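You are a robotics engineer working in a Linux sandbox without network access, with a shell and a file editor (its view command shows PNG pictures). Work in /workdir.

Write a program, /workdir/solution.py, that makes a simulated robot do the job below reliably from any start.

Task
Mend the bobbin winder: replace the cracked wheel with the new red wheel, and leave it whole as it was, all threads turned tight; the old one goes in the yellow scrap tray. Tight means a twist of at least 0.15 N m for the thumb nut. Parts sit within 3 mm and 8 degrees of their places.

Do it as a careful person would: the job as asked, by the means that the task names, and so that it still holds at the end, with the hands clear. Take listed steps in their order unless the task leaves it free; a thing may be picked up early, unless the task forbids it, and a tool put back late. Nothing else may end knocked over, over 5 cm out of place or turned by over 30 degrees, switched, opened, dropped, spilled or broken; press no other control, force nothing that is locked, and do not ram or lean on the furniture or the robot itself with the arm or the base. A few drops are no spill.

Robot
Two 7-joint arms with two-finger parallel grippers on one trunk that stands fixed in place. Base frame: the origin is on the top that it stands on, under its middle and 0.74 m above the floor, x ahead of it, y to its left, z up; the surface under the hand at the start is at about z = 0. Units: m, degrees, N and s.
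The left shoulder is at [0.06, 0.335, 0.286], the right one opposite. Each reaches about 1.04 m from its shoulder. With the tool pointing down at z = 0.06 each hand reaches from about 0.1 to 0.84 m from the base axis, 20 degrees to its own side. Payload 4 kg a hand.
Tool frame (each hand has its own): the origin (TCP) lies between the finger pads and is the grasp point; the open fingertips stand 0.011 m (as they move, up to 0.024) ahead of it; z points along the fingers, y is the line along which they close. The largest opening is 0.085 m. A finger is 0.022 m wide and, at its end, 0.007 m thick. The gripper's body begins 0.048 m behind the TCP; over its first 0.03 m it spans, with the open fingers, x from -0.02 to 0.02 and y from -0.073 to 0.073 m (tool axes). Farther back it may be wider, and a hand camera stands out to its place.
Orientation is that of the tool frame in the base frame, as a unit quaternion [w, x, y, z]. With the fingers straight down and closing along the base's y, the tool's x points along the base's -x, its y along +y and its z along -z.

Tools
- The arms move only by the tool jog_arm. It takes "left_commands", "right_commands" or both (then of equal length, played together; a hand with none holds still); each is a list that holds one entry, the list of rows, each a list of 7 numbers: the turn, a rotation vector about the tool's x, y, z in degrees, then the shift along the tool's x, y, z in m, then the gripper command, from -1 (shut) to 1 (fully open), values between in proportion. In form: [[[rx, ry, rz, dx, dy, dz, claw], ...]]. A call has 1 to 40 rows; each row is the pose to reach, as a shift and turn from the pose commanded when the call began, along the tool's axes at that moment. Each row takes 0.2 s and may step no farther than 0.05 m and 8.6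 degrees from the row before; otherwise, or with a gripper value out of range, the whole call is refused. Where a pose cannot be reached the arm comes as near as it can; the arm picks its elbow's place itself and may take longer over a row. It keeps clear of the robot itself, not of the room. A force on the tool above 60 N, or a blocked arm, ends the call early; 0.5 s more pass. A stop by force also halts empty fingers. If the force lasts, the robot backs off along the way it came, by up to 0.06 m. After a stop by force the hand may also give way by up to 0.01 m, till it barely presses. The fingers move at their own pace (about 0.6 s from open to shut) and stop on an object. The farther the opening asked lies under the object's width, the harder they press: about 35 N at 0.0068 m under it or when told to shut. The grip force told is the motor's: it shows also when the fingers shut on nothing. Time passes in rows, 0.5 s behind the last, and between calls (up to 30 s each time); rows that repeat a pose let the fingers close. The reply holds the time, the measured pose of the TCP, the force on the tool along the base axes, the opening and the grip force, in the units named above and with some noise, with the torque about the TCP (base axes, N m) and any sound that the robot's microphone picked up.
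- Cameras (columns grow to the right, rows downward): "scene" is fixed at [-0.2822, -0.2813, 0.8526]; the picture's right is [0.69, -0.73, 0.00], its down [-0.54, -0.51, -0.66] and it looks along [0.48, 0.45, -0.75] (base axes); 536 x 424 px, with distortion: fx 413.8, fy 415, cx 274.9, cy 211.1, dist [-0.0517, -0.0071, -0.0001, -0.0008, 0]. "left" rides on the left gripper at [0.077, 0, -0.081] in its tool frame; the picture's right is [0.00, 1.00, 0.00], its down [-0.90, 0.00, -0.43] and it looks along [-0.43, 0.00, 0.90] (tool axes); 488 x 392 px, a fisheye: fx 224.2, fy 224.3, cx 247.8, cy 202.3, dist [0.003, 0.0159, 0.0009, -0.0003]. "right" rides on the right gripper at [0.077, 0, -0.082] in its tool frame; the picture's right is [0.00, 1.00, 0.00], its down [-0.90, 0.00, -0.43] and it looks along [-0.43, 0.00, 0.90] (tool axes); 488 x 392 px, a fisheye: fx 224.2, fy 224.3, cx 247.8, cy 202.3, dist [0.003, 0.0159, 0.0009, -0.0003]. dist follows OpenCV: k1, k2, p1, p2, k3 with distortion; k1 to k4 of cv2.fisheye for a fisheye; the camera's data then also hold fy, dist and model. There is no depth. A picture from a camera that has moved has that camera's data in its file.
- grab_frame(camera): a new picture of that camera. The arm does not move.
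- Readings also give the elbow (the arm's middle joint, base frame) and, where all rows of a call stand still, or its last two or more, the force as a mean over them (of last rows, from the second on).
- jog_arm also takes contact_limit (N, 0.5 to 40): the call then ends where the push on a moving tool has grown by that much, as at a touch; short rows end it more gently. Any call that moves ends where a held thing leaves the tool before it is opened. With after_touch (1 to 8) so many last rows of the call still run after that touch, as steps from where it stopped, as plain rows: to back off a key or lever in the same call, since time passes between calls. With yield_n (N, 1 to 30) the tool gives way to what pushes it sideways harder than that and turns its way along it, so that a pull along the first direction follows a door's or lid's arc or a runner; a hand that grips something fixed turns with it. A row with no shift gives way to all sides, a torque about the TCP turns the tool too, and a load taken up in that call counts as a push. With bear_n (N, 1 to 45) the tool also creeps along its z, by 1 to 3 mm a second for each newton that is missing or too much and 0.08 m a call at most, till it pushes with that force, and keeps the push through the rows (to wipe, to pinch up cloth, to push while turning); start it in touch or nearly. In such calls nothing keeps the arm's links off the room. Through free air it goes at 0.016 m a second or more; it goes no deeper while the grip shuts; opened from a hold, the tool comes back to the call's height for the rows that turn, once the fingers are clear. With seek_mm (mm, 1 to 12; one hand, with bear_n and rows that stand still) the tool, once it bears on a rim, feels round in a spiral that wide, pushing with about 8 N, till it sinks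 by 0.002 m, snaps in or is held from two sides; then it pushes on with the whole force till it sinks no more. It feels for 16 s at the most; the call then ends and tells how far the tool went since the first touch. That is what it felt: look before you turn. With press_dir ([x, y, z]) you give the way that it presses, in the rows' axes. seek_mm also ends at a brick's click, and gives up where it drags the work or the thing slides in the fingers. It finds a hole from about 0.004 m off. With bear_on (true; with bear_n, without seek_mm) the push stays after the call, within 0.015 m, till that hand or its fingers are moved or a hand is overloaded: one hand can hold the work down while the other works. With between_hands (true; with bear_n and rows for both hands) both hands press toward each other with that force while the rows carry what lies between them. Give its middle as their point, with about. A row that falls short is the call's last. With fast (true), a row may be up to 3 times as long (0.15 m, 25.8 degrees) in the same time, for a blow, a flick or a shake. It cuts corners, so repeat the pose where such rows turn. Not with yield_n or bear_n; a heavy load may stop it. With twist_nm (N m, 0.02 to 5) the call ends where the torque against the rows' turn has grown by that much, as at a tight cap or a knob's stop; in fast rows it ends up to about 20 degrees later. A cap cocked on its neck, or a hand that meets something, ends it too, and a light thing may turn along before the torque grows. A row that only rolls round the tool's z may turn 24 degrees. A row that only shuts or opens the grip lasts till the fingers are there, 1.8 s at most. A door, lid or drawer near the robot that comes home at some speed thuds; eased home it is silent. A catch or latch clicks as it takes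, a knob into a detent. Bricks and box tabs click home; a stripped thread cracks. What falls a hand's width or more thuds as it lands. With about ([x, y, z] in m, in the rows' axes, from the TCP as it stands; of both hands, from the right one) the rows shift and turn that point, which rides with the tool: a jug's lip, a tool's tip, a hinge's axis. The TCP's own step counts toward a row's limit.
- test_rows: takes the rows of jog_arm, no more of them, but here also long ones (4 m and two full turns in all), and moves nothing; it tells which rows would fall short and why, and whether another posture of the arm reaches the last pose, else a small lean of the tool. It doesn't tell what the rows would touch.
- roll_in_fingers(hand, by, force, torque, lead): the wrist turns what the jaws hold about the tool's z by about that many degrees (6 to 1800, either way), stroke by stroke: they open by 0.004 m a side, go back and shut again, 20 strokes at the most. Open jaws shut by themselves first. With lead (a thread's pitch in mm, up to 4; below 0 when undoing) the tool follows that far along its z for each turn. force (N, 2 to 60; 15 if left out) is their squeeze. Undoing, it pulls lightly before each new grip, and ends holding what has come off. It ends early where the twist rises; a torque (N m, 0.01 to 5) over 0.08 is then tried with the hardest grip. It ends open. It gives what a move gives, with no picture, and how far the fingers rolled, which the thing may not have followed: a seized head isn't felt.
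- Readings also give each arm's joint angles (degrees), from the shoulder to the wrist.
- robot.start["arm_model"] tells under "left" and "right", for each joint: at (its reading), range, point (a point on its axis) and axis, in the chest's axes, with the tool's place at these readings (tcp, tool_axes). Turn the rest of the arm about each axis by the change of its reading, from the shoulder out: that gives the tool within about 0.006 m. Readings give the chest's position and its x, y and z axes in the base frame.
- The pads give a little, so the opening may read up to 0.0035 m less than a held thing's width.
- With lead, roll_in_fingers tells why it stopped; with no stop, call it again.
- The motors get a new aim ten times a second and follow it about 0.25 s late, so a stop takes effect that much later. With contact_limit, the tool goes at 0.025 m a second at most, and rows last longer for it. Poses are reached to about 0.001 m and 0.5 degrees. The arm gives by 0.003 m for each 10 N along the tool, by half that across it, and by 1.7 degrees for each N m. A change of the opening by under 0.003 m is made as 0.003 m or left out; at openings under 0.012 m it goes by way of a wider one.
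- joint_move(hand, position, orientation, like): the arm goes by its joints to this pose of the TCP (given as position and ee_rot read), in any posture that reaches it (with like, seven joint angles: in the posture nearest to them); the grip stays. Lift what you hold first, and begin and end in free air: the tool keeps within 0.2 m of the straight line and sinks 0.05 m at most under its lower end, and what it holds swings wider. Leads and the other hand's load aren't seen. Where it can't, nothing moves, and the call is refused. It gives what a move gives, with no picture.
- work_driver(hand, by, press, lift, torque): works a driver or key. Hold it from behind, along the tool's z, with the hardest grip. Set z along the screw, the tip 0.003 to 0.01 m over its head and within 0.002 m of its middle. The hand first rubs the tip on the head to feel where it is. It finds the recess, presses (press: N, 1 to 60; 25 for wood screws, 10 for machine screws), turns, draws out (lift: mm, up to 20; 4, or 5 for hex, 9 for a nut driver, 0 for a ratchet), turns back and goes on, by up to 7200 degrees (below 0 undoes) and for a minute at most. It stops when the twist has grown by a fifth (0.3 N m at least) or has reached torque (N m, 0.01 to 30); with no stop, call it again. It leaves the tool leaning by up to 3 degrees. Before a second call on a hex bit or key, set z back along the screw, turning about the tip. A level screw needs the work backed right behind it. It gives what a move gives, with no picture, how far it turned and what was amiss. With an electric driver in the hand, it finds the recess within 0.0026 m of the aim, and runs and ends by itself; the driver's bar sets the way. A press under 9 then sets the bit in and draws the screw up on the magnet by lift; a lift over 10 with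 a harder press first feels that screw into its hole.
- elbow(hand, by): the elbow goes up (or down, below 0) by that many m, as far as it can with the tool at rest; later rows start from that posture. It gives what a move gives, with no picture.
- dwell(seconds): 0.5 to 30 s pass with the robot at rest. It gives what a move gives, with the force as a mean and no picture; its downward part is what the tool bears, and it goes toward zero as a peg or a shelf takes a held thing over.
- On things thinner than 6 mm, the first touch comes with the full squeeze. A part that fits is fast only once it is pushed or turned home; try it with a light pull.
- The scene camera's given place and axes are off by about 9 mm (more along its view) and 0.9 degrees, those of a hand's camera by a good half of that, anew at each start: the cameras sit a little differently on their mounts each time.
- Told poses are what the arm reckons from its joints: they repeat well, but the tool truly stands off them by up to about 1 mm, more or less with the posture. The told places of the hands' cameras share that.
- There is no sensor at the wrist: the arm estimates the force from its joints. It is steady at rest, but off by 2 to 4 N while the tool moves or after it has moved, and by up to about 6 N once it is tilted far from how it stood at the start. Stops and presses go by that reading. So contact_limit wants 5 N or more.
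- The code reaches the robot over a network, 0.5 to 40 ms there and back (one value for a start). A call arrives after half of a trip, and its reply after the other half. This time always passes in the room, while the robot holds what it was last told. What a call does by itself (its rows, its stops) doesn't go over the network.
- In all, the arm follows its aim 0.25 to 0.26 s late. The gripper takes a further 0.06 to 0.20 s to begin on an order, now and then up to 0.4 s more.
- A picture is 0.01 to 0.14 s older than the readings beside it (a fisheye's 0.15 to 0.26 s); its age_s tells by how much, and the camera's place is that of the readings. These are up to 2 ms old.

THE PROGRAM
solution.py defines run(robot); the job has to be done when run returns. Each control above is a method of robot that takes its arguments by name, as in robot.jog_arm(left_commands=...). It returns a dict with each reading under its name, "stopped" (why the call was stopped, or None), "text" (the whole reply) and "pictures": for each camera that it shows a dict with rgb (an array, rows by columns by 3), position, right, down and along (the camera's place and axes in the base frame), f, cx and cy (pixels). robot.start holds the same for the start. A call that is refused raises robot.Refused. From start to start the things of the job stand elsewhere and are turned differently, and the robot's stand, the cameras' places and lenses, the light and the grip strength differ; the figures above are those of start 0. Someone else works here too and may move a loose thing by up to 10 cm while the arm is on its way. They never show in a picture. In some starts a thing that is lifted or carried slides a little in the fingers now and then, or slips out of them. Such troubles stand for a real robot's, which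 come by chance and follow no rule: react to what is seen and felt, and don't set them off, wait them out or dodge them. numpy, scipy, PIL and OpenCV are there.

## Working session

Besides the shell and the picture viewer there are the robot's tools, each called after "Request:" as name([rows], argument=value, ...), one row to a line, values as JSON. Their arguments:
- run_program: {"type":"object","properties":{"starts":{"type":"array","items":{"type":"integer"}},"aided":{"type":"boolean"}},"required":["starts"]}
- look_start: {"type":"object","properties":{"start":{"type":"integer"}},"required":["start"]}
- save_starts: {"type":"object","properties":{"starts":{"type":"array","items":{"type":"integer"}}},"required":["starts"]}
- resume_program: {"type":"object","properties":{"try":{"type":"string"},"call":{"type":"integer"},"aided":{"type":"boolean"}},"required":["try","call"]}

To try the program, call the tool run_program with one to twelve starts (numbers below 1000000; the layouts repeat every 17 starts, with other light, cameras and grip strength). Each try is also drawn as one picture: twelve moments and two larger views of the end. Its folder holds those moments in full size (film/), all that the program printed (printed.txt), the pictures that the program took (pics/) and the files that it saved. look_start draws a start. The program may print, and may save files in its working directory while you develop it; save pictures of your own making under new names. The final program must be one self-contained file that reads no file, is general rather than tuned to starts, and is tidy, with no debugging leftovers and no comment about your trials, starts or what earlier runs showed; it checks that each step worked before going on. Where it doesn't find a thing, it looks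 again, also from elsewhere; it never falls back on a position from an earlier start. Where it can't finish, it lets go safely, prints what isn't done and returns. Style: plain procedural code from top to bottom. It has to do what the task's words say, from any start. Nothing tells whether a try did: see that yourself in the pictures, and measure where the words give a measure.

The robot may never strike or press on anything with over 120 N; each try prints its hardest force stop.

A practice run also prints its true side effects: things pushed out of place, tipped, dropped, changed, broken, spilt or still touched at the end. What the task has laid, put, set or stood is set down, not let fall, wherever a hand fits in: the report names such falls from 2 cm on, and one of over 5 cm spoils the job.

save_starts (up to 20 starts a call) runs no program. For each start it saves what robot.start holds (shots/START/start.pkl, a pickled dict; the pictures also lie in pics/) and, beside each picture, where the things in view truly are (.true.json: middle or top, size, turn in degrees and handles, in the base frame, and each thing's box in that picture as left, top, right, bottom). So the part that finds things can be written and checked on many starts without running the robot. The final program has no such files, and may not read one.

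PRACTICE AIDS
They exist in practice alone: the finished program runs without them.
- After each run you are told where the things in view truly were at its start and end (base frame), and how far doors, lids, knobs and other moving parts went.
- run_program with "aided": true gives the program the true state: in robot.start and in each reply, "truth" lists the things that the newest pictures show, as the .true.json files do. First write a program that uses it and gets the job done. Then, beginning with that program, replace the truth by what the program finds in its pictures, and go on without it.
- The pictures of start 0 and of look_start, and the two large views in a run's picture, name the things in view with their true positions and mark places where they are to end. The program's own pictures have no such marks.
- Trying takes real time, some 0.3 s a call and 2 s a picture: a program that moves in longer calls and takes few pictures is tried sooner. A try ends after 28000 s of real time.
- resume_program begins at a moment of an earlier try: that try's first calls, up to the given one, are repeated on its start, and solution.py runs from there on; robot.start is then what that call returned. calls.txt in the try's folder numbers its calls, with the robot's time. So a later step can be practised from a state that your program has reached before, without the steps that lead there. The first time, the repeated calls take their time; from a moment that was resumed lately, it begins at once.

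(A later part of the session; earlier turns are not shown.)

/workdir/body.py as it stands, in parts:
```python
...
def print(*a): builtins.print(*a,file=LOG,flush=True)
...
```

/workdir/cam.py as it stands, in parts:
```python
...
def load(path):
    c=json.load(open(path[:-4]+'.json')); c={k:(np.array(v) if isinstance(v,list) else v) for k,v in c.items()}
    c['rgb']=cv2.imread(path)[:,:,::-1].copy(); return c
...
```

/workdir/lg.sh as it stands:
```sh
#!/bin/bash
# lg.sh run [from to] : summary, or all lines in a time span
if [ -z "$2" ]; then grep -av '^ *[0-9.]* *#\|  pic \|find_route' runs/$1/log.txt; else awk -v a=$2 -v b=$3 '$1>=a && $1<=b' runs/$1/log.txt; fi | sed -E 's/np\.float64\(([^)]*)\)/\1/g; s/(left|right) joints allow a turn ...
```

Request:
run_program(starts=[7,16,11], aided=true)

```text
start 7: the program ran to its end; ended at 1814 s after 1347 calls; force stops 0; side effects: none; picture: runs/030_start7/film.png
truly, at the start (base frame, m): drive wheel middle [0.21, -0.231, 0.034], turned -45.0 degrees; red wheel middle [0.089, -0.113, 0.006], turned -41.0 degrees; winder cover middle [0.23, -0.252, 0.039], turned -45.0 degrees; crank wheel middle [0.21, -0.231, 0.06], turned -45.0 degrees; orange bobbin middle [0.261, -0.282, 0.05], turned -45.0 degrees; thumb nut middle [0.167, -0.188, 0.05], turned -45.0 degrees; thumb nut middle [0.294, -0.315, 0.05], turned -45.0 degrees; cracked wheel middle [0.242, -0.263, 0.02], turned -45.0 degrees; winder scrap top [0.421, -0.499, 0.004], turned -45.0 degrees; leaflet middle [0.365, 0.015, 0.133], turned -62.0 degrees; yellow scrap tray middle [0.421, -0.499, 0.013], turned -45.0 degrees
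truly, at the end (base frame, m): 
Setback: the left hand did not get where it was sent.
Setback: the crank could not be brought within reach.
Setback: the crank could not be brought within reach.
Setback: the crank could not be brought within reach.
Setback: the crank could not be brought within reach.
Setback: the crank could not be brought within reach.
Setback: the crank could not be brought within reach.
Setback: the crank could not be brought within reach.
Setback: the crank could not be brought within reach.
Setback: the crank could not be brought within reach.
Setback: the crank could not be brought within reach.
Setback: the first nut could not be brought within reach.
X...fff
The winder is mended and the cracked wheel is in the tray.

start 16: the program ran to its end; ended at 870 s after 680 calls; force stops 0; side effects: none; picture: runs/030_start16/film.png
truly, at the start (base frame, m): drive wheel middle [0.21, -0.231, 0.034], turned -45.0 degrees; red wheel middle [0.065, -0.193, 0.006], turned 80.0 degrees; winder cover middle [0.23, -0.252, 0.039], turned -45.0 degrees; crank wheel middle [0.21, -0.231, 0.06], turned -45.0 degrees; orange bobbin middle [0.261, -0.282, 0.05], turned -45.0 degrees; thumb nut middle [0.167, -0.188, 0.05], turned -45.0 degrees; thumb nut middle [0.294, -0.315, 0.05], turned -45.0 degrees; cracked wheel middle [0.242, -0.263, 0.02], turned -45.0 degrees; winder scrap top [0.311, -0.409, 0.004], turned -171.0 degrees; leaflet middle [0.349, -0.142, 0.133], turned -45.0 degrees; yellow scrap tray middle [0.311, -0.409, 0.013], turned -171.0 degrees
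truly, at the end (base frame, m): drive wheel middle [0.21, -0.231, 0.034], turned -45.0 degrees; winding spindle middle [0.261, -0.282, 0.035], turned -45.0 degrees; red wheel middle [0.071, -0.188, 0.006], turned 96.0 degrees; winder cover middle [0.231, -0.251, 0.039], turned -45.0 degrees; crank wheel middle [0.126, -0.117, 0.016], turned -15.0 degrees; orange bobbin middle [0.185, -0.312, 0.006], turned 14.0 degrees; thumb nut middle [0.125, 0.078, 0.007], turned -154.0 degrees; thumb nut middle [0.294, -0.315, 0.05], turned -45.0 degrees; cracked wheel middle [0.242, -0.263, 0.02], turned -45.0 degrees; winder scrap top [0.311, -0.409, 0.004], turned -171.0 degrees; leaflet middle [0.349, -0.141, 0.133], turned -45.0 degrees; yellow scrap tray middle [0.311, -0.409, 0.013], turned -171.0 degrees
Setback: the bobbin was not between the fingers.
Setback: there was no footing for the bobbin.
ffff..f
The winder is mended and the cracked wheel is in the tray.

start 11: the program ran to its end; ended at 289 s after 363 calls; force stops 0; side effects: winder bobbin is still touched; picture: runs/030_start11/film.png
truly, at the start (base frame, m): drive wheel middle [0.21, -0.231, 0.034], turned -45.0 degrees; red wheel middle [0.172, -0.412, 0.006], turned 58.0 degrees; winder cover middle [0.23, -0.252, 0.039], turned -45.0 degrees; crank wheel middle [0.21, -0.231, 0.06], turned -45.0 degrees; orange bobbin middle [0.261, -0.282, 0.05], turned -45.0 degrees; thumb nut middle [0.167, -0.188, 0.05], turned -45.0 degrees; thumb nut middle [0.294, -0.315, 0.05], turned -45.0 degrees; cracked wheel middle [0.242, -0.263, 0.02], turned -45.0 degrees; winder scrap top [0.421, -0.499, 0.004], turned -45.0 degrees; yellow scrap tray middle [0.421, -0.499, 0.013],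 turned -45.0 degrees; leaflet middle [0.328, -0.098, 0.133], turned -36.0 degrees
truly, at the end (base frame, m): drive wheel middle [0.21, -0.231, 0.034], turned -45.0 degrees; winding spindle middle [0.261, -0.282, 0.035], turned -45.0 degrees; red wheel middle [0.172, -0.412, 0.006], turned 58.0 degrees; winder cover middle [0.23, -0.252, 0.039], turned -45.0 degrees; crank wheel middle [-0.01, -0.117, 0.016], turned -30.0 degrees; orange bobbin middle [0.408, -0.028, 0.347], turned -32.0 degrees; thumb nut middle [0.094, -0.191, 0.007], turned -11.0 degrees; thumb nut middle [0.294, -0.315, 0.05], turned -45.0 degrees; cracked wheel middle [0.242, -0.263, 0.02], turned -45.0 degrees; winder scrap top [0.421, -0.499, 0.004], turned -45.0 degrees; leaflet middle [0.328, -0.098, 0.133], turned -36.0 degrees; yellow scrap tray middle [0.421, -0.499, 0.013], turned -45.0 degrees
Setback: the first nut slipped out of the fingers.
Setback: harness: no spot.
Setback: there is no room to set the bobbin down.
Setback: there is no room to set the bobbin down.
Setback: there is no room to set the bobbin down.
Setback: there is no room to set the bobbin down.
Setback: there is no room to set the bobbin down.
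Setback: there is no room to set the bobbin down.
Setback: there is no room to set the bobbin down.
Setback: there is no room to set the bobbin down.
Setback: there is no room to set the bobbin down.
X
While clearing the hands: there is no room to set the bobbin down
The winder is mended and the cracked wheel is in the tray.
```

```bash
cd /workdir && for s in 7 16 11; do echo "--- $s"; grep -a 'RESULT\|DROPPED\|hold \|!!\|search_all' runs/030_start$s/log.txt | grep -av check_hold | sed -E 's/np\.float64\(([^)]*)\)/\1/g' | cut -c1-190 | awk '{k=$2 $3 $4 $5; if (k!=p) print; p=k}' | head -60; done
```

```text
--- 7
   7.5 !! Setback the left hand did not get where it was sent in move
  47.9 hold bobbin [ 0.3 -0.  26.7] pitch 0.0 -> 0 
  71.6 hold crank [-0.   0.  25.5] pitch 0.0 -> 0 
 197.6 hold first nut [-0.1  0.  26.8] pitch 0 -> 0 
 222.8 hold crank [ 0.2  0.  25.5] pitch 0.0 -> 0 
 226.6 DROPPED crank route [0.1966, -0.2193, 0.043, 314.7] from z 0.096
 232.7 search_all ('crank', 144, [0.0604, -0.2287, 0.0, 27.2], 0.21, 'TRUE [0.066, -0.227] z[-0.022, 0.039] yaw -82.0 tilt 144 d=[-5.6, -1.7]') 
 248.3 hold crank [ 2.1  0.  20.1] pitch -8.0 -> -8 askew
 269.3 search_all ('crank', 144, [0.0557, -0.1682, 0.0, 111.9], 0.33, 'TRUE [0.052, -0.165] z[-0.022, 0.039] yaw 16.0 tilt 144 d=[3.7, -3.2]') 
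 276.4 hold crank [-0.8  0.  17.6] pitch 0.0 -> 1 askew
 299.1 search_all ('crank', 144, [0.0638, -0.1744, 0.0, 163.7], 0.31, 'TRUE [0.06, -0.173] z[-0.022, 0.039] yaw 34.0 tilt 144 d=[3.8, -1.4]') 
 306.4 hold crank [ 0.2  0.  14.4] pitch 8.0 -> 8 askew
 331.5 search_all ('crank', 144, [0.0354, -0.1592, 0.0, 129.6], 0.34, 'TRUE [0.031, -0.158] z[-0.022, 0.039] yaw 29.0 tilt 144 d=[4.4, -1.2]') 
 338.8 hold crank [-2.3  0.  19. ] pitch 0.0 -> 0 askew
 361.0 search_all ('crank', 144, [0.0654, -0.1686, 0.0, 115.4], 0.3, 'TRUE [0.062, -0.164] z[-0.022, 0.039] yaw 15.0 tilt 144 d=[3.4, -4.6]') 
 369.4 hold crank [-0.7  0.  18.8] pitch 0.0 -> 1 askew
 389.4 search_all ('crank', 144, [0.067, -0.167, 0.0, 113.5], 0.3, 'TRUE [0.063, -0.163] z[-0.022, 0.039] yaw 13.0 tilt 144 d=[4.0, -4.0]') 
 398.4 hold crank [-1.   0.  18.6] pitch 0.0 -> 0 askew
 421.1 search_all ('crank', 144, [0.0571, -0.1746, 0.0, 92.8], 0.3, 'TRUE [0.059, -0.17] z[-0.022, 0.039] yaw 14.0 tilt 144 d=[-1.9, -4.6]') 
 430.8 hold crank [ 0.3 -0.  13.6] pitch 0.0 -> 0 askew
 459.8 search_all ('crank', 144, [0.0536, -0.1794, 0.0, 137.4], 0.29, 'TRUE [0.051, -0.176] z[-0.022, 0.039] yaw 57.0 tilt 144 d=[2.6, -3.4]') 
 467.2 hold crank [-0.5  0.  18.8] pitch 0.0 -> 0 askew
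 494.6 search_all ('crank', 144, [0.0598, -0.1778, 0.0, 144.6], 0.32, 'TRUE [0.057, -0.174] z[-0.022, 0.039] yaw 65.0 tilt 144 d=[2.8, -3.8]') 
 503.4 hold crank [-1.   0.  17.9] pitch 0.0 -> 0 askew
 529.4 search_all ('crank', 144, [0.0462, -0.1758, 0.0, 136.1], 0.32, 'TRUE [0.043, -0.172] z[-0.022, 0.039] yaw 58.0 tilt 144 d=[3.2, -3.8]') 
 537.2 hold crank [-1.2  0.  19.1] pitch 0.0 -> 0 askew
 557.8 search_all ('crank', 144, [0.0397, -0.1793, 0.0, 154.0], 0.34, 'TRUE [0.035, -0.177] z[-0.022, 0.039] yaw 74.0 tilt 144 d=[4.7, -2.3]') 
 566.3 hold crank [-1.6  0.  18.8] pitch 0.0 -> 1 askew
 592.5 search_all ('crank', 144, [0.0319, -0.1688, 0.0, 165.0], 0.32, 'TRUE [0.027, -0.166] z[-0.022, 0.039] yaw 86.0 tilt 144 d=[4.9, -2.8]') cpu 1.0
 600.2 hold crank [-2.5  0.  21.2] pitch 8.0 -> 8 askew
 623.2 search_all ('crank', 144, [0.06, -0.185, 0.0, 150.7], 0.32, 'TRUE [0.056, -0.181] z[-0.022, 0.039] yaw 72.0 tilt 144 d=[4.0, -4.0]') 
 632.6 hold crank [-1.  0. 19.] pitch 0.0 -> 30 askew
 660.9 search_all ('crank', 144, [0.0393, -0.1909, 0.0, 159.1], 0.34, 'TRUE [0.035, -0.191] z[-0.022, 0.039] yaw 59.0 tilt 144 d=[4.3, 0.1]') 
 668.5 hold crank [-0.5  0.  17.6] pitch 0.0 -> 30 askew
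 692.9 search_all ('crank', 144, [0.0212, -0.198, 0.0, 110.9], 0.3, 'TRUE [0.021, -0.194] z[-0.022, 0.039] yaw 30.0 tilt 144 d=[0.2, -4.0]') 
 700.9 hold crank [ 0.   0.  18.6] pitch 0.0 -> 0 askew
 727.7 search_all ('crank', 144, [0.3155, -0.2212, 0.0, 124.8], 0.3, 'TRUE [0.314, -0.215] z[-0.022, 0.039] yaw 49.0 tilt 144 d=[1.5, -6.2]') 
 740.4 hold crank [-4.2  0.  20.8] pitch 0.0 -> 0 askew
 761.6 search_all ('crank', 144, [0.3143, -0.2222, 0.0, 154.8], 0.36, 'TRUE [0.311, -0.219] z[-0.022, 0.039] yaw 73.0 tilt 144 d=[3.3, -3.2]') 
 769.1 hold crank [-1.   0.  19.6] pitch 0.0 -> 0 askew
 796.5 search_all ('crank', 144, [0.0635, -0.1792, 0.0, 141.5], 0.35, 'TRUE [0.06, -0.175] z[-0.022, 0.039] yaw 59.0 tilt 144 d=[3.5, -4.2]') 
 805.0 hold crank [-0.3  0.  18.3] pitch 0.0 -> 1 askew
 828.4 search_all ('crank', 144, [0.0345, -0.1623, 0.0, 148.7], 0.33, 'TRUE [0.031, -0.16] z[-0.022, 0.039] yaw 67.0 tilt 144 d=[3.5, -2.3]') 
 836.2 hold crank [-1.8  0.  19.4] pitch 8.0 -> 9 askew
 861.4 search_all ('crank', 144, [0.0267, -0.1814, 0.0, -191.1], 0.33, 'TRUE [0.022, -0.179] z[-0.022, 0.039] yaw 87.0 tilt 144 d=[4.7, -2.4]') 
 872.4 hold crank [-0.9  0.  18.3] pitch 0.0 -> 0 askew
 896.0 search_all ('crank', 144, [0.0335, -0.1799, 0.0, 149.6], 0.32, 'TRUE [0.03, -0.176] z[-0.022, 0.039] yaw 69.0 tilt 144 d=[3.5, -3.9]') 
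 904.7 hold crank [ 8.3  0.  18.7] pitch 0.0 -> 0 askew
 930.7 search_all ('crank', 144, [0.0325, -0.1821, 0.0, -196.9], 0.31, 'TRUE [0.027, -0.178] z[-0.022, 0.039] yaw 84.0 tilt 144 d=[5.5, -4.1]') 
 940.4 hold crank [-3.4  0.  20.5] pitch 8.0 -> 9 askew
 964.5 search_all ('crank', 144, [0.0269, -0.183, 0.0, -194.3], 0.34, 'TRUE [0.022, -0.18] z[-0.022, 0.039] yaw 83.0 tilt 144 d=[4.9, -3.0]') 
 971.9 hold crank [ 1.4  0.  21.3] pitch 8.0 -> 9 askew
 995.1 search_all ('crank', 144, [0.049, -0.1693, 0.0, -188.5], 0.32, 'TRUE [0.044, -0.171] z[-0.022, 0.039] yaw 73.0 tilt 144 d=[5.0, 1.7]') 
1003.1 hold crank [-2.6 -0.  20.5] pitch 8.0 -> -21 askew
1026.5 search_all ('crank', 0, [0.0327, -0.1649, 0.0, 181.5], 0.31, 'TRUE [0.033, -0.161] z[-0.022, 0.039] yaw 14.0 tilt 144 d=[-0.3, -3.9]') 
1036.8 hold crank [ 0.1  0.  25.6] pitch 0.0 -> 0 askew
1072.9 search_all ('crank', 144, [0.3041, -0.2076, 0.0, 141.5], 0.3, 'TRUE [0.3, -0.204] z[-0.022, 0.039] yaw 75.0 tilt 144 d=[4.1, -3.6]') 
1084.8 hold crank [-1.   0.  15.3] pitch 0.0 -> 30 askew
1112.3 search_all ('crank', 144, [0.0502, -0.1934, 0.0, 175.2], 0.33, 'TRUE [0.045, -0.195] z[-0.022, 0.039] yaw 77.0 tilt 144 d=[5.2, 1.6]') cpu 1.1
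1121.2 hold crank [-2.3  0.  25.6] pitch 16.0 -> 17 askew
--- 16
  43.9 hold bobbin [-0.1  0.  26.8] pitch 0.0 -> 0 
  67.7 hold crank [ 0.2  0.  25.1] pitch 0.0 -> 0 
 189.0 hold first nut [ 1.2 -0.  27. ] pitch 0 -> 0 
 216.8 hold bobbin [-0.2  0.  26.3] pitch 0.0 -> 0 
 236.5 DROPPED bobbin tilt [0.0202, -0.2068, 0.0, 59.8] from z 0.084
 256.2 search_all ('bobbin', 0, [0.1502, -0.195, 0.0245, 0.0], 0.02, 'TRUE [0.057, -0.198] z[0.012, 0.024] yaw -164.0 tilt 180 d=[93.2, 3.0]') cpu 1.0
 265.9 search_all ('bobbin', 0, [0.1491, -0.1948, 0.0269, 0.0], 0.05, 'TRUE [0.057, -0.198] z[0.012, 0.024] yaw -164.0 tilt 180 d=[92.1, 3.2]') 
 291.0 search_all ('bobbin', 0, [0.1504, -0.1951, 0.0244, 0.0], 0.01, 'TRUE [0.057, -0.198] z[0.012, 0.024] yaw -164.0 tilt 180 d=[93.4, 2.9]') 
 312.8 search_all ('bobbin', 0, [0.1493, -0.1942, 0.025, 0.0], 0.02, 'TRUE [0.057, -0.198] z[0.012, 0.024] yaw -164.0 tilt 180 d=[92.3, 3.8]') 
 339.0 search_all ('bobbin', 0, [0.1506, -0.1953, 0.0225, 0.0], -0.01, 'TRUE [0.057, -0.198] z[0.012, 0.024] yaw -164.0 tilt 180 d=[93.6, 2.7]') 
 350.6 !! Setback the bobbin was not between the fingers in close_on
 360.8 search_all ('bobbin', 0, [0.0459, -0.194, 0.0, 0.0], 0.1, 'TRUE [0.057, -0.198] z[0.012, 0.024] yaw -164.0 tilt 180 d=[-11.1, 4.0]') 
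 367.8 search_all ('bobbin', 0, [0.1494, -0.1943, 0.0257, 0.0], 0.01, 'TRUE [0.057, -0.198] z[0.012, 0.024] yaw -164.0 tilt 180 d=[92.4, 3.7]') 
 393.5 search_all ('bobbin', 0, [0.1488, -0.1945, 0.0259, 0.0], 0.01, 'TRUE [0.057, -0.198] z[0.012, 0.024] yaw -164.0 tilt 180 d=[91.8, 3.5]') 
 415.3 search_all ('bobbin', 0, [0.1396, -0.1674, 0.0, 0.0], 0.04, 'TRUE [0.057, -0.198] z[0.012, 0.024] yaw -164.0 tilt 180 d=[82.6, 30.6]') cpu 1.0
 435.5 search_all ('bobbin', 0, [0.1388, -0.1673, 0.0052, 0.0], 0.01, 'TRUE [0.057, -0.198] z[0.012, 0.024] yaw -164.0 tilt 180 d=[81.8, 30.7]') cpu 1.1
 444.4 hold bobbin [-0.2  0.  27.2] pitch 0.0 -> 0 askew
 460.0 !! Setback there was no footing for the bobbin in set_down
 486.2 search_all ('bobbin', 0, [0.1817, -0.312, 0.0, 0.0], 0.51, 'TRUE [0.182, -0.313] z[0.0, 0.012] yaw 14.0 tilt 180 d=[-0.3, 1.0]') 
 497.4 hold bobbin [ 0.2  0.  26.4] pitch 0.0 -> 0 
 506.4 RESULT bobbin tilt setbacks 2 took 270 TRUE [0.186, -0.312] z[0.0, 0.012] yaw 15.0 tilt 180 d=[-0.9, -0.7]
 512.1 hold bobbin [ 0.1  0.  26.4] pitch 0.0 -> 0 
 515.5 DROPPED bobbin route [0.2404, -0.2901, 0.043, -42.5] from z 0.1
 523.7 search_all ('bobbin', 0, [0.2006, -0.3029, 0.0, 0.0], 0.43, 'TRUE [0.202, -0.304] z[0.0, 0.012] yaw -22.0 tilt 180 d=[-1.4, 1.1]') 
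 531.7 hold bobbin [-0.4  0.  26.7] pitch 0.0 -> 0 
 545.5 RESULT bobbin route setbacks 0 took 30 TRUE [0.202, -0.304] z[0.0, 0.012] yaw -22.0 tilt 180 d=[-16.7, -8.2]
 551.4 hold bobbin [-0.1 -0.  26.7] pitch 0.0 -> 0 
 554.4 DROPPED bobbin route [0.2185, -0.2985, 0.0, -34.2] from z 0.119
 567.7 search_all ('bobbin', 0, [0.2009, -0.3044, 0.0, 0.0], 0.44, 'TRUE [0.202, -0.305] z[0.0, 0.012] yaw 84.0 tilt 180 d=[-1.1, 0.6]') 
 575.0 hold bobbin [-0.3  0.  27.7] pitch 0.0 -> 0 
 590.4 RESULT bobbin route setbacks 0 took 36 TRUE [0.202, -0.305] z[0.0, 0.012] yaw 84.0 tilt 180 d=[-16.0, -6.9]
 596.2 hold bobbin [-0.4 -0.  27.1] pitch 0.0 -> 0 
 614.2 DROPPED bobbin tilt [0.021, -0.2066, 0.0, -45.3] from z 0.053
 633.2 search_all ('bobbin', 0, [0.0222, -0.1997, 0.0, 0.0], 0.46, 'TRUE [0.023, -0.201] z[0.0, 0.012] yaw 176.0 tilt 180 d=[-0.8, 1.3]') 
 640.9 hold bobbin [-0.8 -0.  26.7] pitch 0.0 -> 0 
 658.6 RESULT bobbin tilt setbacks 0 took 44 TRUE [0.185, -0.312] z[0.0, 0.012] yaw -48.0 tilt 180 d=[-0.1, -0.3]
 669.2 hold first nut [ 0.  -0.  26.6] pitch 0.0 -> 0 
 676.8 DROPPED first nut route [0.1646, -0.17, 0.012, -74.8] from z 0.106
 684.1 search_all ('first nut', 0, [0.1112, -0.0807, 0.0, 0.0], 0.29, 'TRUE [0.112, -0.081] z[0.0, 0.015] yaw -109.0 tilt 0 d=[-0.8, 0.3]') 
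 698.5 hold first nut [ 9.1 -0.  26.2] pitch 0.0 -> 0 
 714.5 RESULT first nut route setbacks 0 took 38 TRUE [0.126, 0.078] z[0.0, 0.015] yaw -95.0 tilt 0 d=[-0.3, 0.0]
 724.5 hold first nut [ 0.4 -0.  26.6] pitch 0.0 -> 0 
 733.3 DROPPED first nut route [0.1648, -0.1688, 0.012, -74.9] from z 0.105
 740.9 search_all ('first nut', 90, [0.158, -0.1397, 0.0, 133.6], 0.09, 'TRUE [0.16, -0.142] z[-0.004, 0.031] yaw -135.0 tilt 90 d=[-2.0, 2.3]') 
 747.5 hold first nut [-0.1 -0.  16.5] pitch 16.0 -> -32 askew
 776.6 search_all ('first nut', 0, [-0.0257, -0.0955, 0.0, 0.0], 0.42, 'TRUE [-0.027, -0.096] z[0.0, 0.015] yaw -168.0 tilt 0 d=[1.3, 0.5]') 
 785.6 hold first nut [ 0.3  0.  27. ] pitch 0.0 -> 0 
 801.9 RESULT first nut route setbacks 0 took 69 TRUE [0.125, 0.078] z[0.0, 0.015] yaw -154.0 tilt 0 d=[-0.1, 0.4]
 818.2 hold bobbin [-0.4  0.  27. ] pitch 0.0 -> 0 
 822.0 DROPPED bobbin route [0.2605, -0.2819, 0.057, -45.4] from z 0.097
 829.1 search_all ('bobbin', 0, [0.1469, -0.2738, 0.0, 0.0], 0.43, 'TRUE [0.148, -0.275] z[0.0, 0.012] yaw 13.0 tilt 180 d=[-1.1, 1.2]') 
 838.6 hold bobbin [ 1.6 -0.  27.9] pitch -8.0 -> -8 
 853.9 hold bobbin [-0.3  0.  26.5] pitch 0.0 -> 0 
 862.9 RESULT bobbin route setbacks 0 took 41 TRUE [0.185, -0.312] z[0.0, 0.012] yaw 14.0 tilt 180 d=[0.2, 0.1]
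--- 11
  45.8 hold bobbin [ 0.3  0.  26.8] pitch 0.0 -> 0 
  74.8 hold crank [-0.1  0.  25.1] pitch 0.0 -> 0 
 200.8 hold first nut [-0.6 -0.  27.3] pitch 0 -> 0 
 205.6 !! Setback the first nut slipped out of the fingers in follow
 220.3 search_all ('first nut', 0, [0.0795, -0.1757, 0.0, 0.0], 0.47, 'TRUE [0.08, -0.175] z[0.0, 0.015] yaw -24.0 tilt 0 d=[-0.5, -0.7]') 
 227.2 hold first nut [ 0.1 -0.  26.7] pitch 0.0 -> 0 
 245.8 hold bobbin [ 0.1  0.  27.3] pitch 0.0 -> 0 
 250.8 !! Setback there is no room to set the bobbin down in park
 276.6 RESULT bobbin tilt STUCK there is no room to set the bobbin down
 279.8 !! Setback there is no room to set the bobbin down in park
```

```bash
cd /workdir && W=260 ./lg.sh 030_start7 0 12; grep -a 'RESULT' runs/030_start7/log.txt | cut -c1-150; grep -a "hold first nut\|search_all ('first" runs/030_start7/log.txt | sed -E 's/np\.float64\(([^)]*)\)/\1/g' | cut -c1-150 | tail -24
```

```text
   0.0 ===== get_ready () real 0
   1.5   #1 r jog 5  [0.3697, -0.5054, 0.4004, 180.1, -0.0] w 0.0852 0.1 F [-0.5, -1.0, -0.3] el [0.11, -0.34, 0.7]  J[30.0, -320.0]
   5.7   #2 r jog 18  [0.3152, -0.585, 0.4, -44.9, 0.1] w 0.0852 0.0 F [0.3, -1.9, 0.6] el [0.1, -0.35, 0.7]  J[180.0, -170.0]
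   6.4   #3 l jog 1  [0.4562, -0.059, 0.37, 180.3, 0.0] w 0.0852 0.1 F [-0.5, 0.1, -2.4] el [0.31, 0.21, 0.6]  J[60.0, -320.0]
   7.5   #4 l jog 3  [0.4177, -0.0218, 0.3689, 180.3, -0.3] w 0.0852 0.0 F [0.3, -1.7, 0.9] el [0.29, 0.26, 0.63] STOP row 3 : the arm was blockedJ[70.0, -320.0] | the left upper arm leant on something, up to 20 N | stops so far: 1
   7.5 !! Setback the left hand did not get where it was sent in move
   9.5   #5 l elb 0 {'by': 0.3} [0.4178, -0.0218, 0.3692, 180.3, -0.2] w 0.0852 0.2 F [1.5, -2.6, -1.6] el [0.23, 0.23, 0.66]  left hand out of reach, approached as far as the arm can: row 1 | the left upper arm leant on something, up to 6 N | stops so far: 1
  10.2   #6 l jog 1  [0.4179, -0.0218, 0.3691, 180.5, -0.2] w 0.0852 0.0 F [1.5, -2.6, -1.6] el [0.23, 0.23, 0.66]  J[50.0, -330.0] | stops so far: 1
  10.9   #7 r jog 1  [0.3151, -0.5849, 0.4, -45.0, 0.1] w 0.0852 0.0 F [-0.4, -1.4, 0.9] el [0.1, -0.35, 0.7]  J[180.0, -170.0] | stops so far: 1
  11.8   #8 r jog 2  [0.3152, -0.5849, 0.4, -45.0, 0.1] w 0.0852 0.0 F [-0.3, -1.4, 1.0] el [0.1, -0.35, 0.7]  J[180.0, -170.0] | stops so far: 1
1402.6 RESULT crank route STUCK the crank could not be brought within reach
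1629.5 RESULT first nut route setbacks 1 took 214 TRUE [0.155, -0.117] z[0.0, 0.015] yaw -106.0 tilt 0 d=[1.1, 0.1]
1665.8 RESULT first nut route setbacks 0 took 28 TRUE [0.156, -0.118] z[0.0, 0.015] yaw -86.0 tilt 0 d=[-0.0, 0.8]
1697.9 RESULT first nut route setbacks 0 took 24 TRUE [0.155, -0.117] z[0.0, 0.015] yaw -124.0 tilt 0 d=[0.7, -0.0]
1736.6 RESULT red wheel route setbacks 0 took 24 TRUE [0.321, -0.221] z[0.0, 0.012] yaw -13.0 tilt 180 d=[-0.7, -0.5]
1770.5 RESULT red wheel route setbacks 0 took 22 TRUE [0.322, -0.221] z[0.0, 0.012] yaw 107.0 tilt 180 d=[-1.4, -1.2]
1808.2 RESULT red wheel route setbacks 0 took 26 TRUE [0.309, -0.231] z[0.0, 0.012] yaw -138.0 tilt 180 d=[11.7, 9.9]
 197.6 hold first nut [-0.1  0.  26.8] pitch 0 -> 0 
1412.6 hold first nut [-0.3 -0.  26.8] pitch 0.0 -> 0 
1421.9 search_all ('first nut', 0, [0.0953, -0.1411, 0.0, 0.0], 0.14, 'TRUE [0.096, -0.139] z[-0.003, 0.029] yaw -125.0 tilt 146 d=[-0.7, -2.1]') 
1428.4 hold first nut [ 0.1 -0.  26.4] pitch 0.0 -> 0 askew
1451.6 search_all ('first nut', 180, [0.1515, -0.1118, 0.0, 0.0], 0.33, 'TRUE [0.096, -0.139] z[-0.003, 0.029] yaw -125.0 tilt 146 d=[55.5, 27.2]') 
1460.2 hold first nut [ 5.6  0.  28.2] pitch -24.0 -> 50 askew
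1519.6 search_all ('first nut', 90, [0.0133, -0.1097, 0.0, 26.1], 0.23, 'TRUE [0.012, -0.112] z[-0.003, 0.03] yaw -63.0 tilt 90 d=[1.3, 2.3]') 
1526.9 hold first nut [ 0.1  0.  13.7] pitch 0.0 -> 0 askew
1549.8 search_all ('first nut', 90, [0.1576, -0.1193, 0.0, 27.8], 0.22, 'TRUE [0.157, -0.121] z[-0.005, 0.031] yaw -60.0 tilt 90 d=[0.6, 1.7]') 
1563.2 hold first nut [ 0.5 -0.  16.6] pitch -24.0 -> 36 askew
1609.5 search_all ('first nut', 0, [-0.0022, -0.2053, 0.0, 0.0], 0.45, 'TRUE [-0.002, -0.205] z[0.0, 0.015] yaw -166.0 tilt 0 d=[-0.2, -0.3]') 
1617.6 hold first nut [ 0.1  0.  26.7] pitch 0.0 -> 0 
1634.9 hold first nut [ 0.  -0.  26.1] pitch 0.0 -> 0 
1649.7 search_all ('first nut', 0, [0.1954, -0.0952, 0.0, 0.0], 0.32, 'TRUE [0.196, -0.096] z[0.0, 0.015] yaw -101.0 tilt 0 d=[-0.6, 0.8]') 
1656.7 hold first nut [ 0.1  0.  26.7] pitch 0.0 -> 0 
1671.2 hold first nut [ 0.   0.  26.5] pitch 0.0 -> 0 
1681.6 search_all ('first nut', 0, [0.1784, -0.1194, 0.0, 0.0], 0.44, 'TRUE [0.179, -0.12] z[0.0, 0.015] yaw -153.0 tilt 0 d=[-0.6, 0.6]') 
1688.8 hold first nut [-0.2 -0.  26.9] pitch 0.0 -> 0 
```

```bash
cd /workdir && grep -al 'leant' runs/*/log.txt | tr '\n' ' '; echo; for d in runs/*_start7 runs/*_start24 runs/*_start41; do [ -f $d/log.txt ] && { echo $d; W=200 ./lg.sh $(basename $d) 0 14 | head -9; }; done 2>/dev/null | tail -60; ls runs/030_start7/film | head -20; head -8 runs/030_start7/calls.txt | cut -c1-250
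```

```text
runs/014_start34/log.txt runs/014_start35/log.txt runs/014_start36/log.txt runs/014_start39/log.txt runs/014_start40/log.txt runs/014_start42/log.txt runs/014_start45/log.txt runs/014_start49/log.txt runs/016_start55/log.txt runs/016_start62/log.txt runs/016_start63/log.txt runs/018_start62/log.txt runs/018_start79/log.txt runs/029_start7/log.txt runs/030_start7/log.txt 
runs/011_start7
   0.0 ===== get_ready () real 0
   4.5   #1 r jog 20  [0.3148, -0.5848, 0.4002, -44.9, -0.1] w 0.0852 0.1 F [-0.1, 0.6, 1.4] el [0.1, -0.35, 0.7]  J[180.0, -170.0]
   5.5   #2 l jog 2  [0.4564, -0.0589, 0.3697, 180.3, -0.0] w 0.0852 0.0 F [-1.3, -1.0, -1.0] el [0.31, 0.21, 0.6]  J[60.0, -320.0]
   7.4   #3 l jog 7  [0.2692, -0.1496, 0.37, 213.4, -0.1] w 0.0852 0.1 F [0.5, -1.0, -0.3] el [0.23, 0.16, 0.63]  J[120.0, -260.0]
   7.4   pic 4 left
  10.3   #5 l jog 12  [0.2705, -0.1502, 0.3698, -66.4, -0.2] w 0.0852 0.1 F [-1.4, -0.8, -1.0] el [0.2, 0.15, 0.64]  J[200.0, -180.0]
  10.3   pic 6 left
  13.1   #7 l jog 11  [0.27, -0.1501, 0.3701, 13.6, -0.2] w 0.0852 0.1 F [-0.8, -0.7, -0.9] el [0.17, 0.15, 0.65]  J[280.0, -100.0]
  13.1   pic 8 left
runs/029_start7
   0.0 ===== get_ready () real 0
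   1.5   #1 r jog 5  [0.3697, -0.5054, 0.4004, 180.1, -0.0] w 0.0852 0.1 F [-0.5, -1.0, -0.3] el [0.11, -0.34, 0.7]  J[30.0, -320.0]
   5.7   #2 r jog 18  [0.3152, -0.585, 0.4, -44.9, 0.1] w 0.0852 0.0 F [0.3, -1.9, 0.6] el [0.1, -0.35, 0.7]  J[180.0, -170.0]
   6.4   #3 l jog 1  [0.4562, -0.059, 0.37, 180.3, 0.0] w 0.0852 0.1 F [-0.5, 0.1, -2.4] el [0.31, 0.21, 0.6]  J[60.0, -320.0]
   7.5   #4 l jog 3  [0.4177, -0.0218, 0.3689, 180.3, -0.3] w 0.0852 0.0 F [0.3, -1.7, 0.9] el [0.29, 0.26, 0.63] STOP row 3 : the arm was blockedJ[70.0, -320.0] | the left upper arm leant on somethin
   7.5 !! Setback the left hand did not get where it was sent in move
   9.5   #5 l elb 0 {'by': 0.3} [0.4178, -0.0218, 0.3692, 180.3, -0.2] w 0.0852 0.2 F [1.5, -2.6, -1.6] el [0.23, 0.23, 0.66]  left hand out of reach, approached as far as the arm can: row 1 | the lef
  10.2   #6 l jog 1  [0.4179, -0.0218, 0.3691, 180.5, -0.2] w 0.0852 0.0 F [1.5, -2.6, -1.6] el [0.23, 0.23, 0.66]  J[50.0, -330.0] | stops so far: 1
  10.9   #7 r jog 1  [0.3151, -0.5849, 0.4, -45.0, 0.1] w 0.0852 0.0 F [-0.4, -1.4, 0.9] el [0.1, -0.35, 0.7]  J[180.0, -170.0] | stops so far: 1
runs/030_start7
   0.0 ===== get_ready () real 0
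   1.5   #1 r jog 5  [0.3697, -0.5054, 0.4004, 180.1, -0.0] w 0.0852 0.1 F [-0.5, -1.0, -0.3] el [0.11, -0.34, 0.7]  J[30.0, -320.0]
   5.7   #2 r jog 18  [0.3152, -0.585, 0.4, -44.9, 0.1] w 0.0852 0.0 F [0.3, -1.9, 0.6] el [0.1, -0.35, 0.7]  J[180.0, -170.0]
   6.4   #3 l jog 1  [0.4562, -0.059, 0.37, 180.3, 0.0] w 0.0852 0.1 F [-0.5, 0.1, -2.4] el [0.31, 0.21, 0.6]  J[60.0, -320.0]
   7.5   #4 l jog 3  [0.4177, -0.0218, 0.3689, 180.3, -0.3] w 0.0852 0.0 F [0.3, -1.7, 0.9] el [0.29, 0.26, 0.63] STOP row 3 : the arm was blockedJ[70.0, -320.0] | the left upper arm leant on somethin
   7.5 !! Setback the left hand did not get where it was sent in move
   9.5   #5 l elb 0 {'by': 0.3} [0.4178, -0.0218, 0.3692, 180.3, -0.2] w 0.0852 0.2 F [1.5, -2.6, -1.6] el [0.23, 0.23, 0.66]  left hand out of reach, approached as far as the arm can: row 1 | the lef
  10.2   #6 l jog 1  [0.4179, -0.0218, 0.3691, 180.5, -0.2] w 0.0852 0.0 F [1.5, -2.6, -1.6] el [0.23, 0.23, 0.66]  J[50.0, -330.0] | stops so far: 1
  10.9   #7 r jog 1  [0.3151, -0.5849, 0.4, -45.0, 0.1] w 0.0852 0.0 F [-0.4, -1.4, 0.9] el [0.1, -0.35, 0.7]  J[180.0, -170.0] | stops so far: 1
runs/013_start24
   0.0 ===== get_ready () real 0
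   5.1   #1 r jog 23  [0.3153, -0.5853, 0.3999, -45.0, 0.3] w 0.0853 0.1 F [-0.4, -0.8, 0.8] el [0.09, -0.36, 0.7]  J[180.0, -170.0]
   6.0   #2 l jog 2  [0.4534, -0.0771, 0.3689, 179.9, -0.1] w 0.0853 0.1 F [0.6, 0.4, 0.2] el [0.24, 0.14, 0.62]  J[40.0, -330.0]
   8.0   #4 l jog 7  [0.2697, -0.1498, 0.3707, 213.7, -0.4] w 0.0853 0.2 F [0.8, 1.9, 0.2] el [0.13, 0.13, 0.65]  J[100.0, -280.0]
   8.0   pic 5 left
  10.8   #7 l jog 11  [0.2703, -0.1499, 0.3699, -66.7, -0.1] w 0.0853 0.0 F [-0.9, 0.7, -1.0] el [0.11, 0.12, 0.65]  J[180.0, -200.0]
  10.8   pic 8 left
  13.8   #10 l jog 12  [0.2703, -0.1502, 0.3697, 13.6, 0.0] w 0.0853 0.1 F [0.7, 0.2, -0.2] el [0.08, 0.1, 0.64]  J[260.0, -120.0]
  13.8   pic 11 left
00_0s.png
01_45s.png
02_96s.png
03_161s.png
04_256s.png
05_394s.png
06_646s.png
07_798s.png
08_982s.png
09_1208s.png
10_1486s.png
11_1814s.png
1 1.5 s jog_arm
2 5.7 s jog_arm
3 6.4 s jog_arm
4 7.5 s jog_arm
5 9.5 s elbow
6 10.2 s jog_arm
7 10.9 s jog_arm
8 11.8 s jog_arm
```

View /workdir/runs/030_start7/film.png

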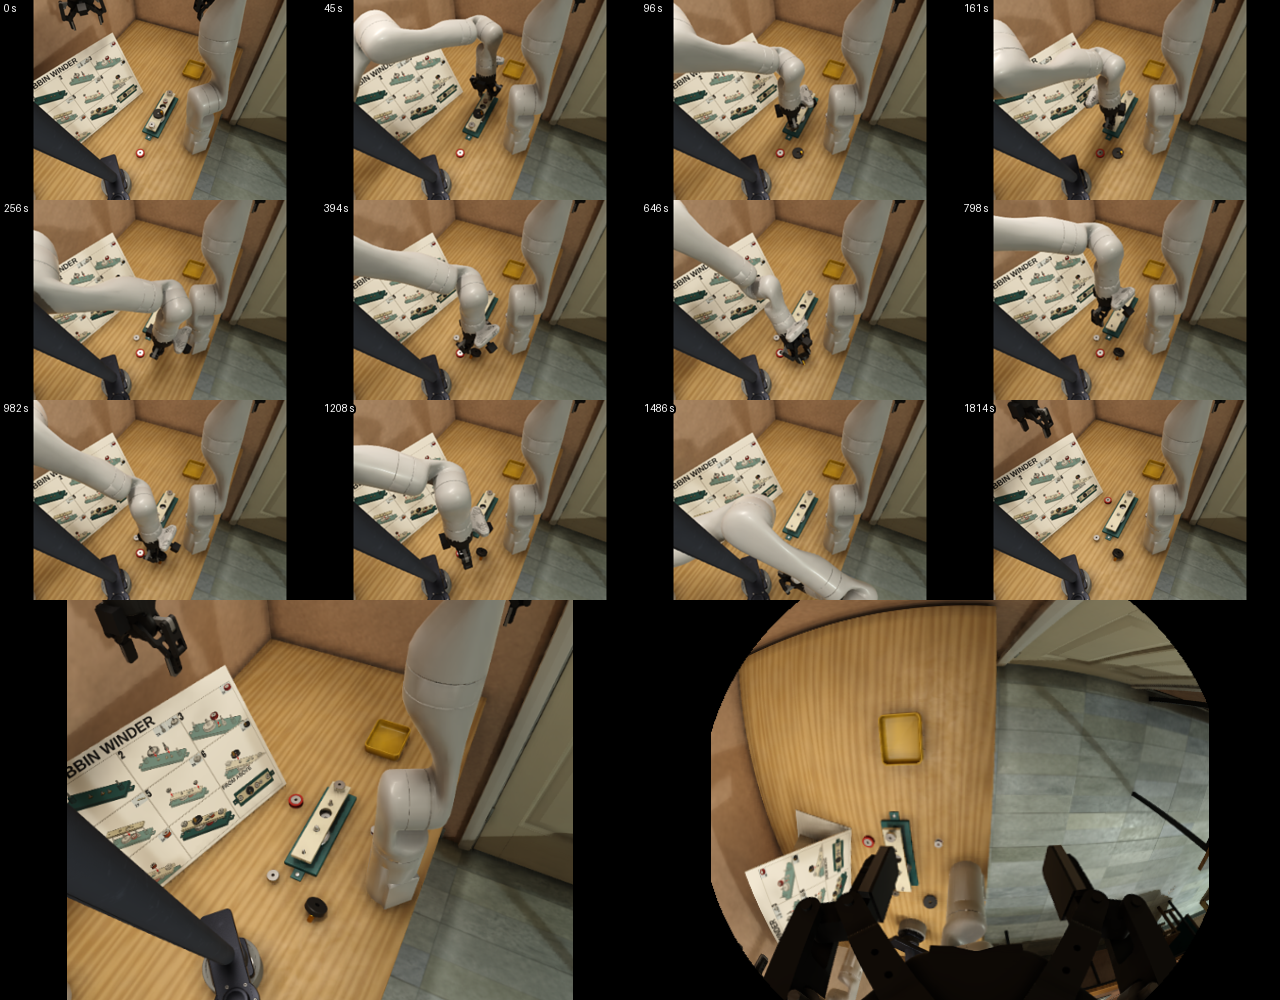

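```bash
cd /workdir && ls -d runs/0{19,20,21,22,23}_* | tr '\n' ' '; echo; ls runs/0{19,20,21,22}_*/log.txt 2>/dev/null | wc -l; ls shots | tr '\n' ' '; echo; cat > /tmp/el.py <<'EOF'
import pickle, json, glob, numpy as np, os
for d in sorted(glob.glob('shots/*'), key=lambda p:(int(p.split('/')[-1])%17,int(p.split('/')[-1]))):
    s=pickle.load(open(d+'/start.pkl','rb'))
    w=None
    for f in glob.glob(d+'/**/*.true.json', recursive=True):
        t=json.load(open(f)); t=t if isinstance(t,list) else t.get('things',t)
        for x in t:
            if x.get('name')=='winder cover': w=x
    if w is None: print(d,'no winder'); continue
    c=np.array(w['centre'][:2]); y=np.radians(w['yaw']); R=np.array([[np.cos(y),np.sin(y)],[-np.sin(y),np.cos(y)]])
    out=[]
    for h,sy in (('left',1),('right',-1)):
        e=np.array(s[h+'_elbow']); p=np.array(s[h+'_position']); sh=np.array([0.06,0.333*sy])
        d0=(p[:2]-sh)/np.linalg.norm(p[:2]-sh); side=np.array([-d0[1],d0[0]])@(e[:2]-sh)
        out.append('%s%s reach %.2f side %+.2f el_uv %s'%(h[0],'*' if abs(p[1])<0.3 else ' ',np.linalg.norm(p[:2]-sh),side,np.round(R@(e[:2]-c),2)))
    print(int(d.split('/')[-1])%17,d.split('/')[-1],' | '.join(out))
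EOF
python3 /tmp/el.py
```

```text
runs/019_start100 runs/019_start79 runs/019_start84 runs/019_start86 runs/019_start87 runs/019_start88 runs/019_start89 runs/019_start90 runs/019_start92 runs/019_start95 runs/019_start97 runs/019_start98 runs/020_start204 runs/020_start205 runs/020_start206 runs/020_start207 runs/020_start208 runs/020_start209 runs/020_start210 runs/020_start211 runs/020_start212 runs/020_start213 runs/020_start214 runs/020_start215 runs/021_start206 runs/021_start84 runs/021_start86 runs/022_start216 runs/022_start217 runs/022_start218 runs/022_start219 runs/022_start220 runs/022_start340 runs/022_start342 runs/022_start351 runs/022_start356 runs/022_start5004 runs/022_start77777 runs/022_start912345 runs/023_start220 
15
0 1 10 11 12 13 14 15 16 2 3 4 5 6 62 67 68 69 7 70 71 72 73 74 75 76 77 78 79 8 80 81 82 83 84 85 9 
0 0 l  reach 0.36 side -0.02 el_uv [-0.18 -0.07] | r* reach 0.47 side -0.00 el_uv [ 0.37 -0.02]
0 68 l  reach 0.36 side -0.01 el_uv [-0.19 -0.08] | r* reach 0.47 side -0.01 el_uv [ 0.37 -0.01]
0 85 l  reach 0.49 side -0.03 el_uv [-0.27  0.03] | r* reach 0.50 side +0.00 el_uv [ 0.35 -0.01]
1 1 l* reach 0.56 side +0.00 el_uv [-0.29  0.3 ] | r  reach 0.34 side +0.01 el_uv [-0.04 -0.16]
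1 69 l* reach 0.54 side +0.01 el_uv [-0.3   0.31] | r  reach 0.37 side +0.03 el_uv [-0.02 -0.13]
2 2 l* reach 0.53 side +0.01 el_uv [-0.32  0.32] | r  reach 0.42 side +0.05 el_uv [ 0.03 -0.09]
2 70 l* reach 0.53 side +0.03 el_uv [-0.32  0.34] | r  reach 0.48 side +0.06 el_uv [ 0.1  -0.08]
3 3 l  reach 0.46 side -0.03 el_uv [-0.26  0.01] | r* reach 0.50 side -0.00 el_uv [ 0.35 -0.01]
3 71 l  reach 0.34 side -0.03 el_uv [-0.16 -0.08] | r* reach 0.49 side +0.00 el_uv [ 0.35 -0.01]
4 4 l* reach 0.55 side +0.00 el_uv [-0.3  0.3] | r  reach 0.47 side +0.03 el_uv [ 0.1  -0.13]
4 72 l* reach 0.56 side +0.02 el_uv [-0.28  0.31] | r  reach 0.41 side +0.08 el_uv [-0.   -0.05]
5 5 l* reach 0.56 side +0.00 el_uv [-0.28  0.29] | r  reach 0.38 side +0.05 el_uv [-0.01 -0.1 ]
5 73 l* reach 0.55 side +0.02 el_uv [-0.29  0.32] | r  reach 0.36 side +0.02 el_uv [-0.03 -0.14]
6 6 l* reach 0.55 side +0.00 el_uv [-0.3  0.3] | r  reach 0.51 side +0.06 el_uv [ 0.13 -0.08]
6 74 l* reach 0.59 side +0.04 el_uv [-0.26  0.38] | r  reach 0.41 side +0.02 el_uv [ 0.03 -0.15]
7 7 l* reach 0.56 side +0.09 el_uv [-0.27  0.39] | r  reach 0.35 side +0.02 el_uv [-0.03 -0.14]
7 75 l* reach 0.54 side +0.00 el_uv [-0.31  0.31] | r  reach 0.38 side +0.07 el_uv [-0.02 -0.08]
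8 8 l* reach 0.51 side +0.00 el_uv [-0.34  0.27] | r  reach 0.46 side +0.08 el_uv [ 0.05 -0.04]
8 76 l* reach 0.57 side +0.05 el_uv [-0.27  0.33] | r  reach 0.39 side +0.02 el_uv [ 0.01 -0.14]
9 9 l* reach 0.53 side +0.00 el_uv [-0.31  0.31] | r  reach 0.36 side +0.03 el_uv [-0.02 -0.14]
9 77 l* reach 0.57 side -0.00 el_uv [-0.27  0.29] | r  reach 0.34 side +0.01 el_uv [-0.04 -0.16]
10 10 l  reach 0.33 side -0.01 el_uv [-0.28 -0.1 ] | r* reach 0.47 side -0.00 el_uv [ 0.28 -0.02]
10 78 l  reach 0.39 side -0.06 el_uv [-0.24 -0.02] | r* reach 0.44 side -0.01 el_uv [ 0.3  -0.01]
11 11 l* reach 0.57 side +0.00 el_uv [-0.28  0.29] | r  reach 0.36 side +0.15 el_uv [-0.06 -0.01]
11 62 l* reach 0.63 side +0.00 el_uv [-0.22  0.32] | r  reach 0.38 side +0.08 el_uv [-0.01 -0.07]
11 79 l* reach 0.55 side +0.00 el_uv [-0.29  0.3 ] | r  reach 0.45 side +0.05 el_uv [ 0.08 -0.09]
12 12 l* reach 0.55 side +0.01 el_uv [-0.3   0.31] | r  reach 0.35 side +0.02 el_uv [-0.02 -0.14]
12 80 l* reach 0.54 side +0.01 el_uv [-0.3   0.31] | r  reach 0.36 side +0.02 el_uv [-0.02 -0.14]
13 13 l* reach 0.56 side +0.00 el_uv [-0.29  0.3 ] | r  reach 0.48 side +0.05 el_uv [ 0.1  -0.09]
13 81 l* reach 0.55 side +0.01 el_uv [-0.3   0.31] | r  reach 0.43 side +0.07 el_uv [ 0.04 -0.07]
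14 14 l  reach 0.45 side -0.11 el_uv [-0.13  0.07] | r* reach 0.49 side +0.00 el_uv [ 0.36 -0.02]
14 82 l  reach 0.43 side -0.05 el_uv [-0.19 -0.  ] | r* reach 0.46 side -0.00 el_uv [ 0.39 -0.02]
15 15 l* reach 0.55 side +0.01 el_uv [-0.3   0.31] | r  reach 0.40 side +0.02 el_uv [ 0.02 -0.15]
15 83 l* reach 0.53 side +0.01 el_uv [-0.31  0.31] | r  reach 0.48 side +0.08 el_uv [ 0.08 -0.04]
16 16 l* reach 0.53 side +0.01 el_uv [-0.32  0.31] | r  reach 0.47 side +0.02 el_uv [ 0.1  -0.14]
16 67 l* reach 0.64 side -0.00 el_uv [-0.21  0.31] | r  reach 0.42 side +0.04 el_uv [ 0.05 -0.12]
16 84 l* reach 0.53 side +0.01 el_uv [-0.31  0.32] | r  reach 0.33 side +0.00 el_uv [-0.05 -0.17]
```

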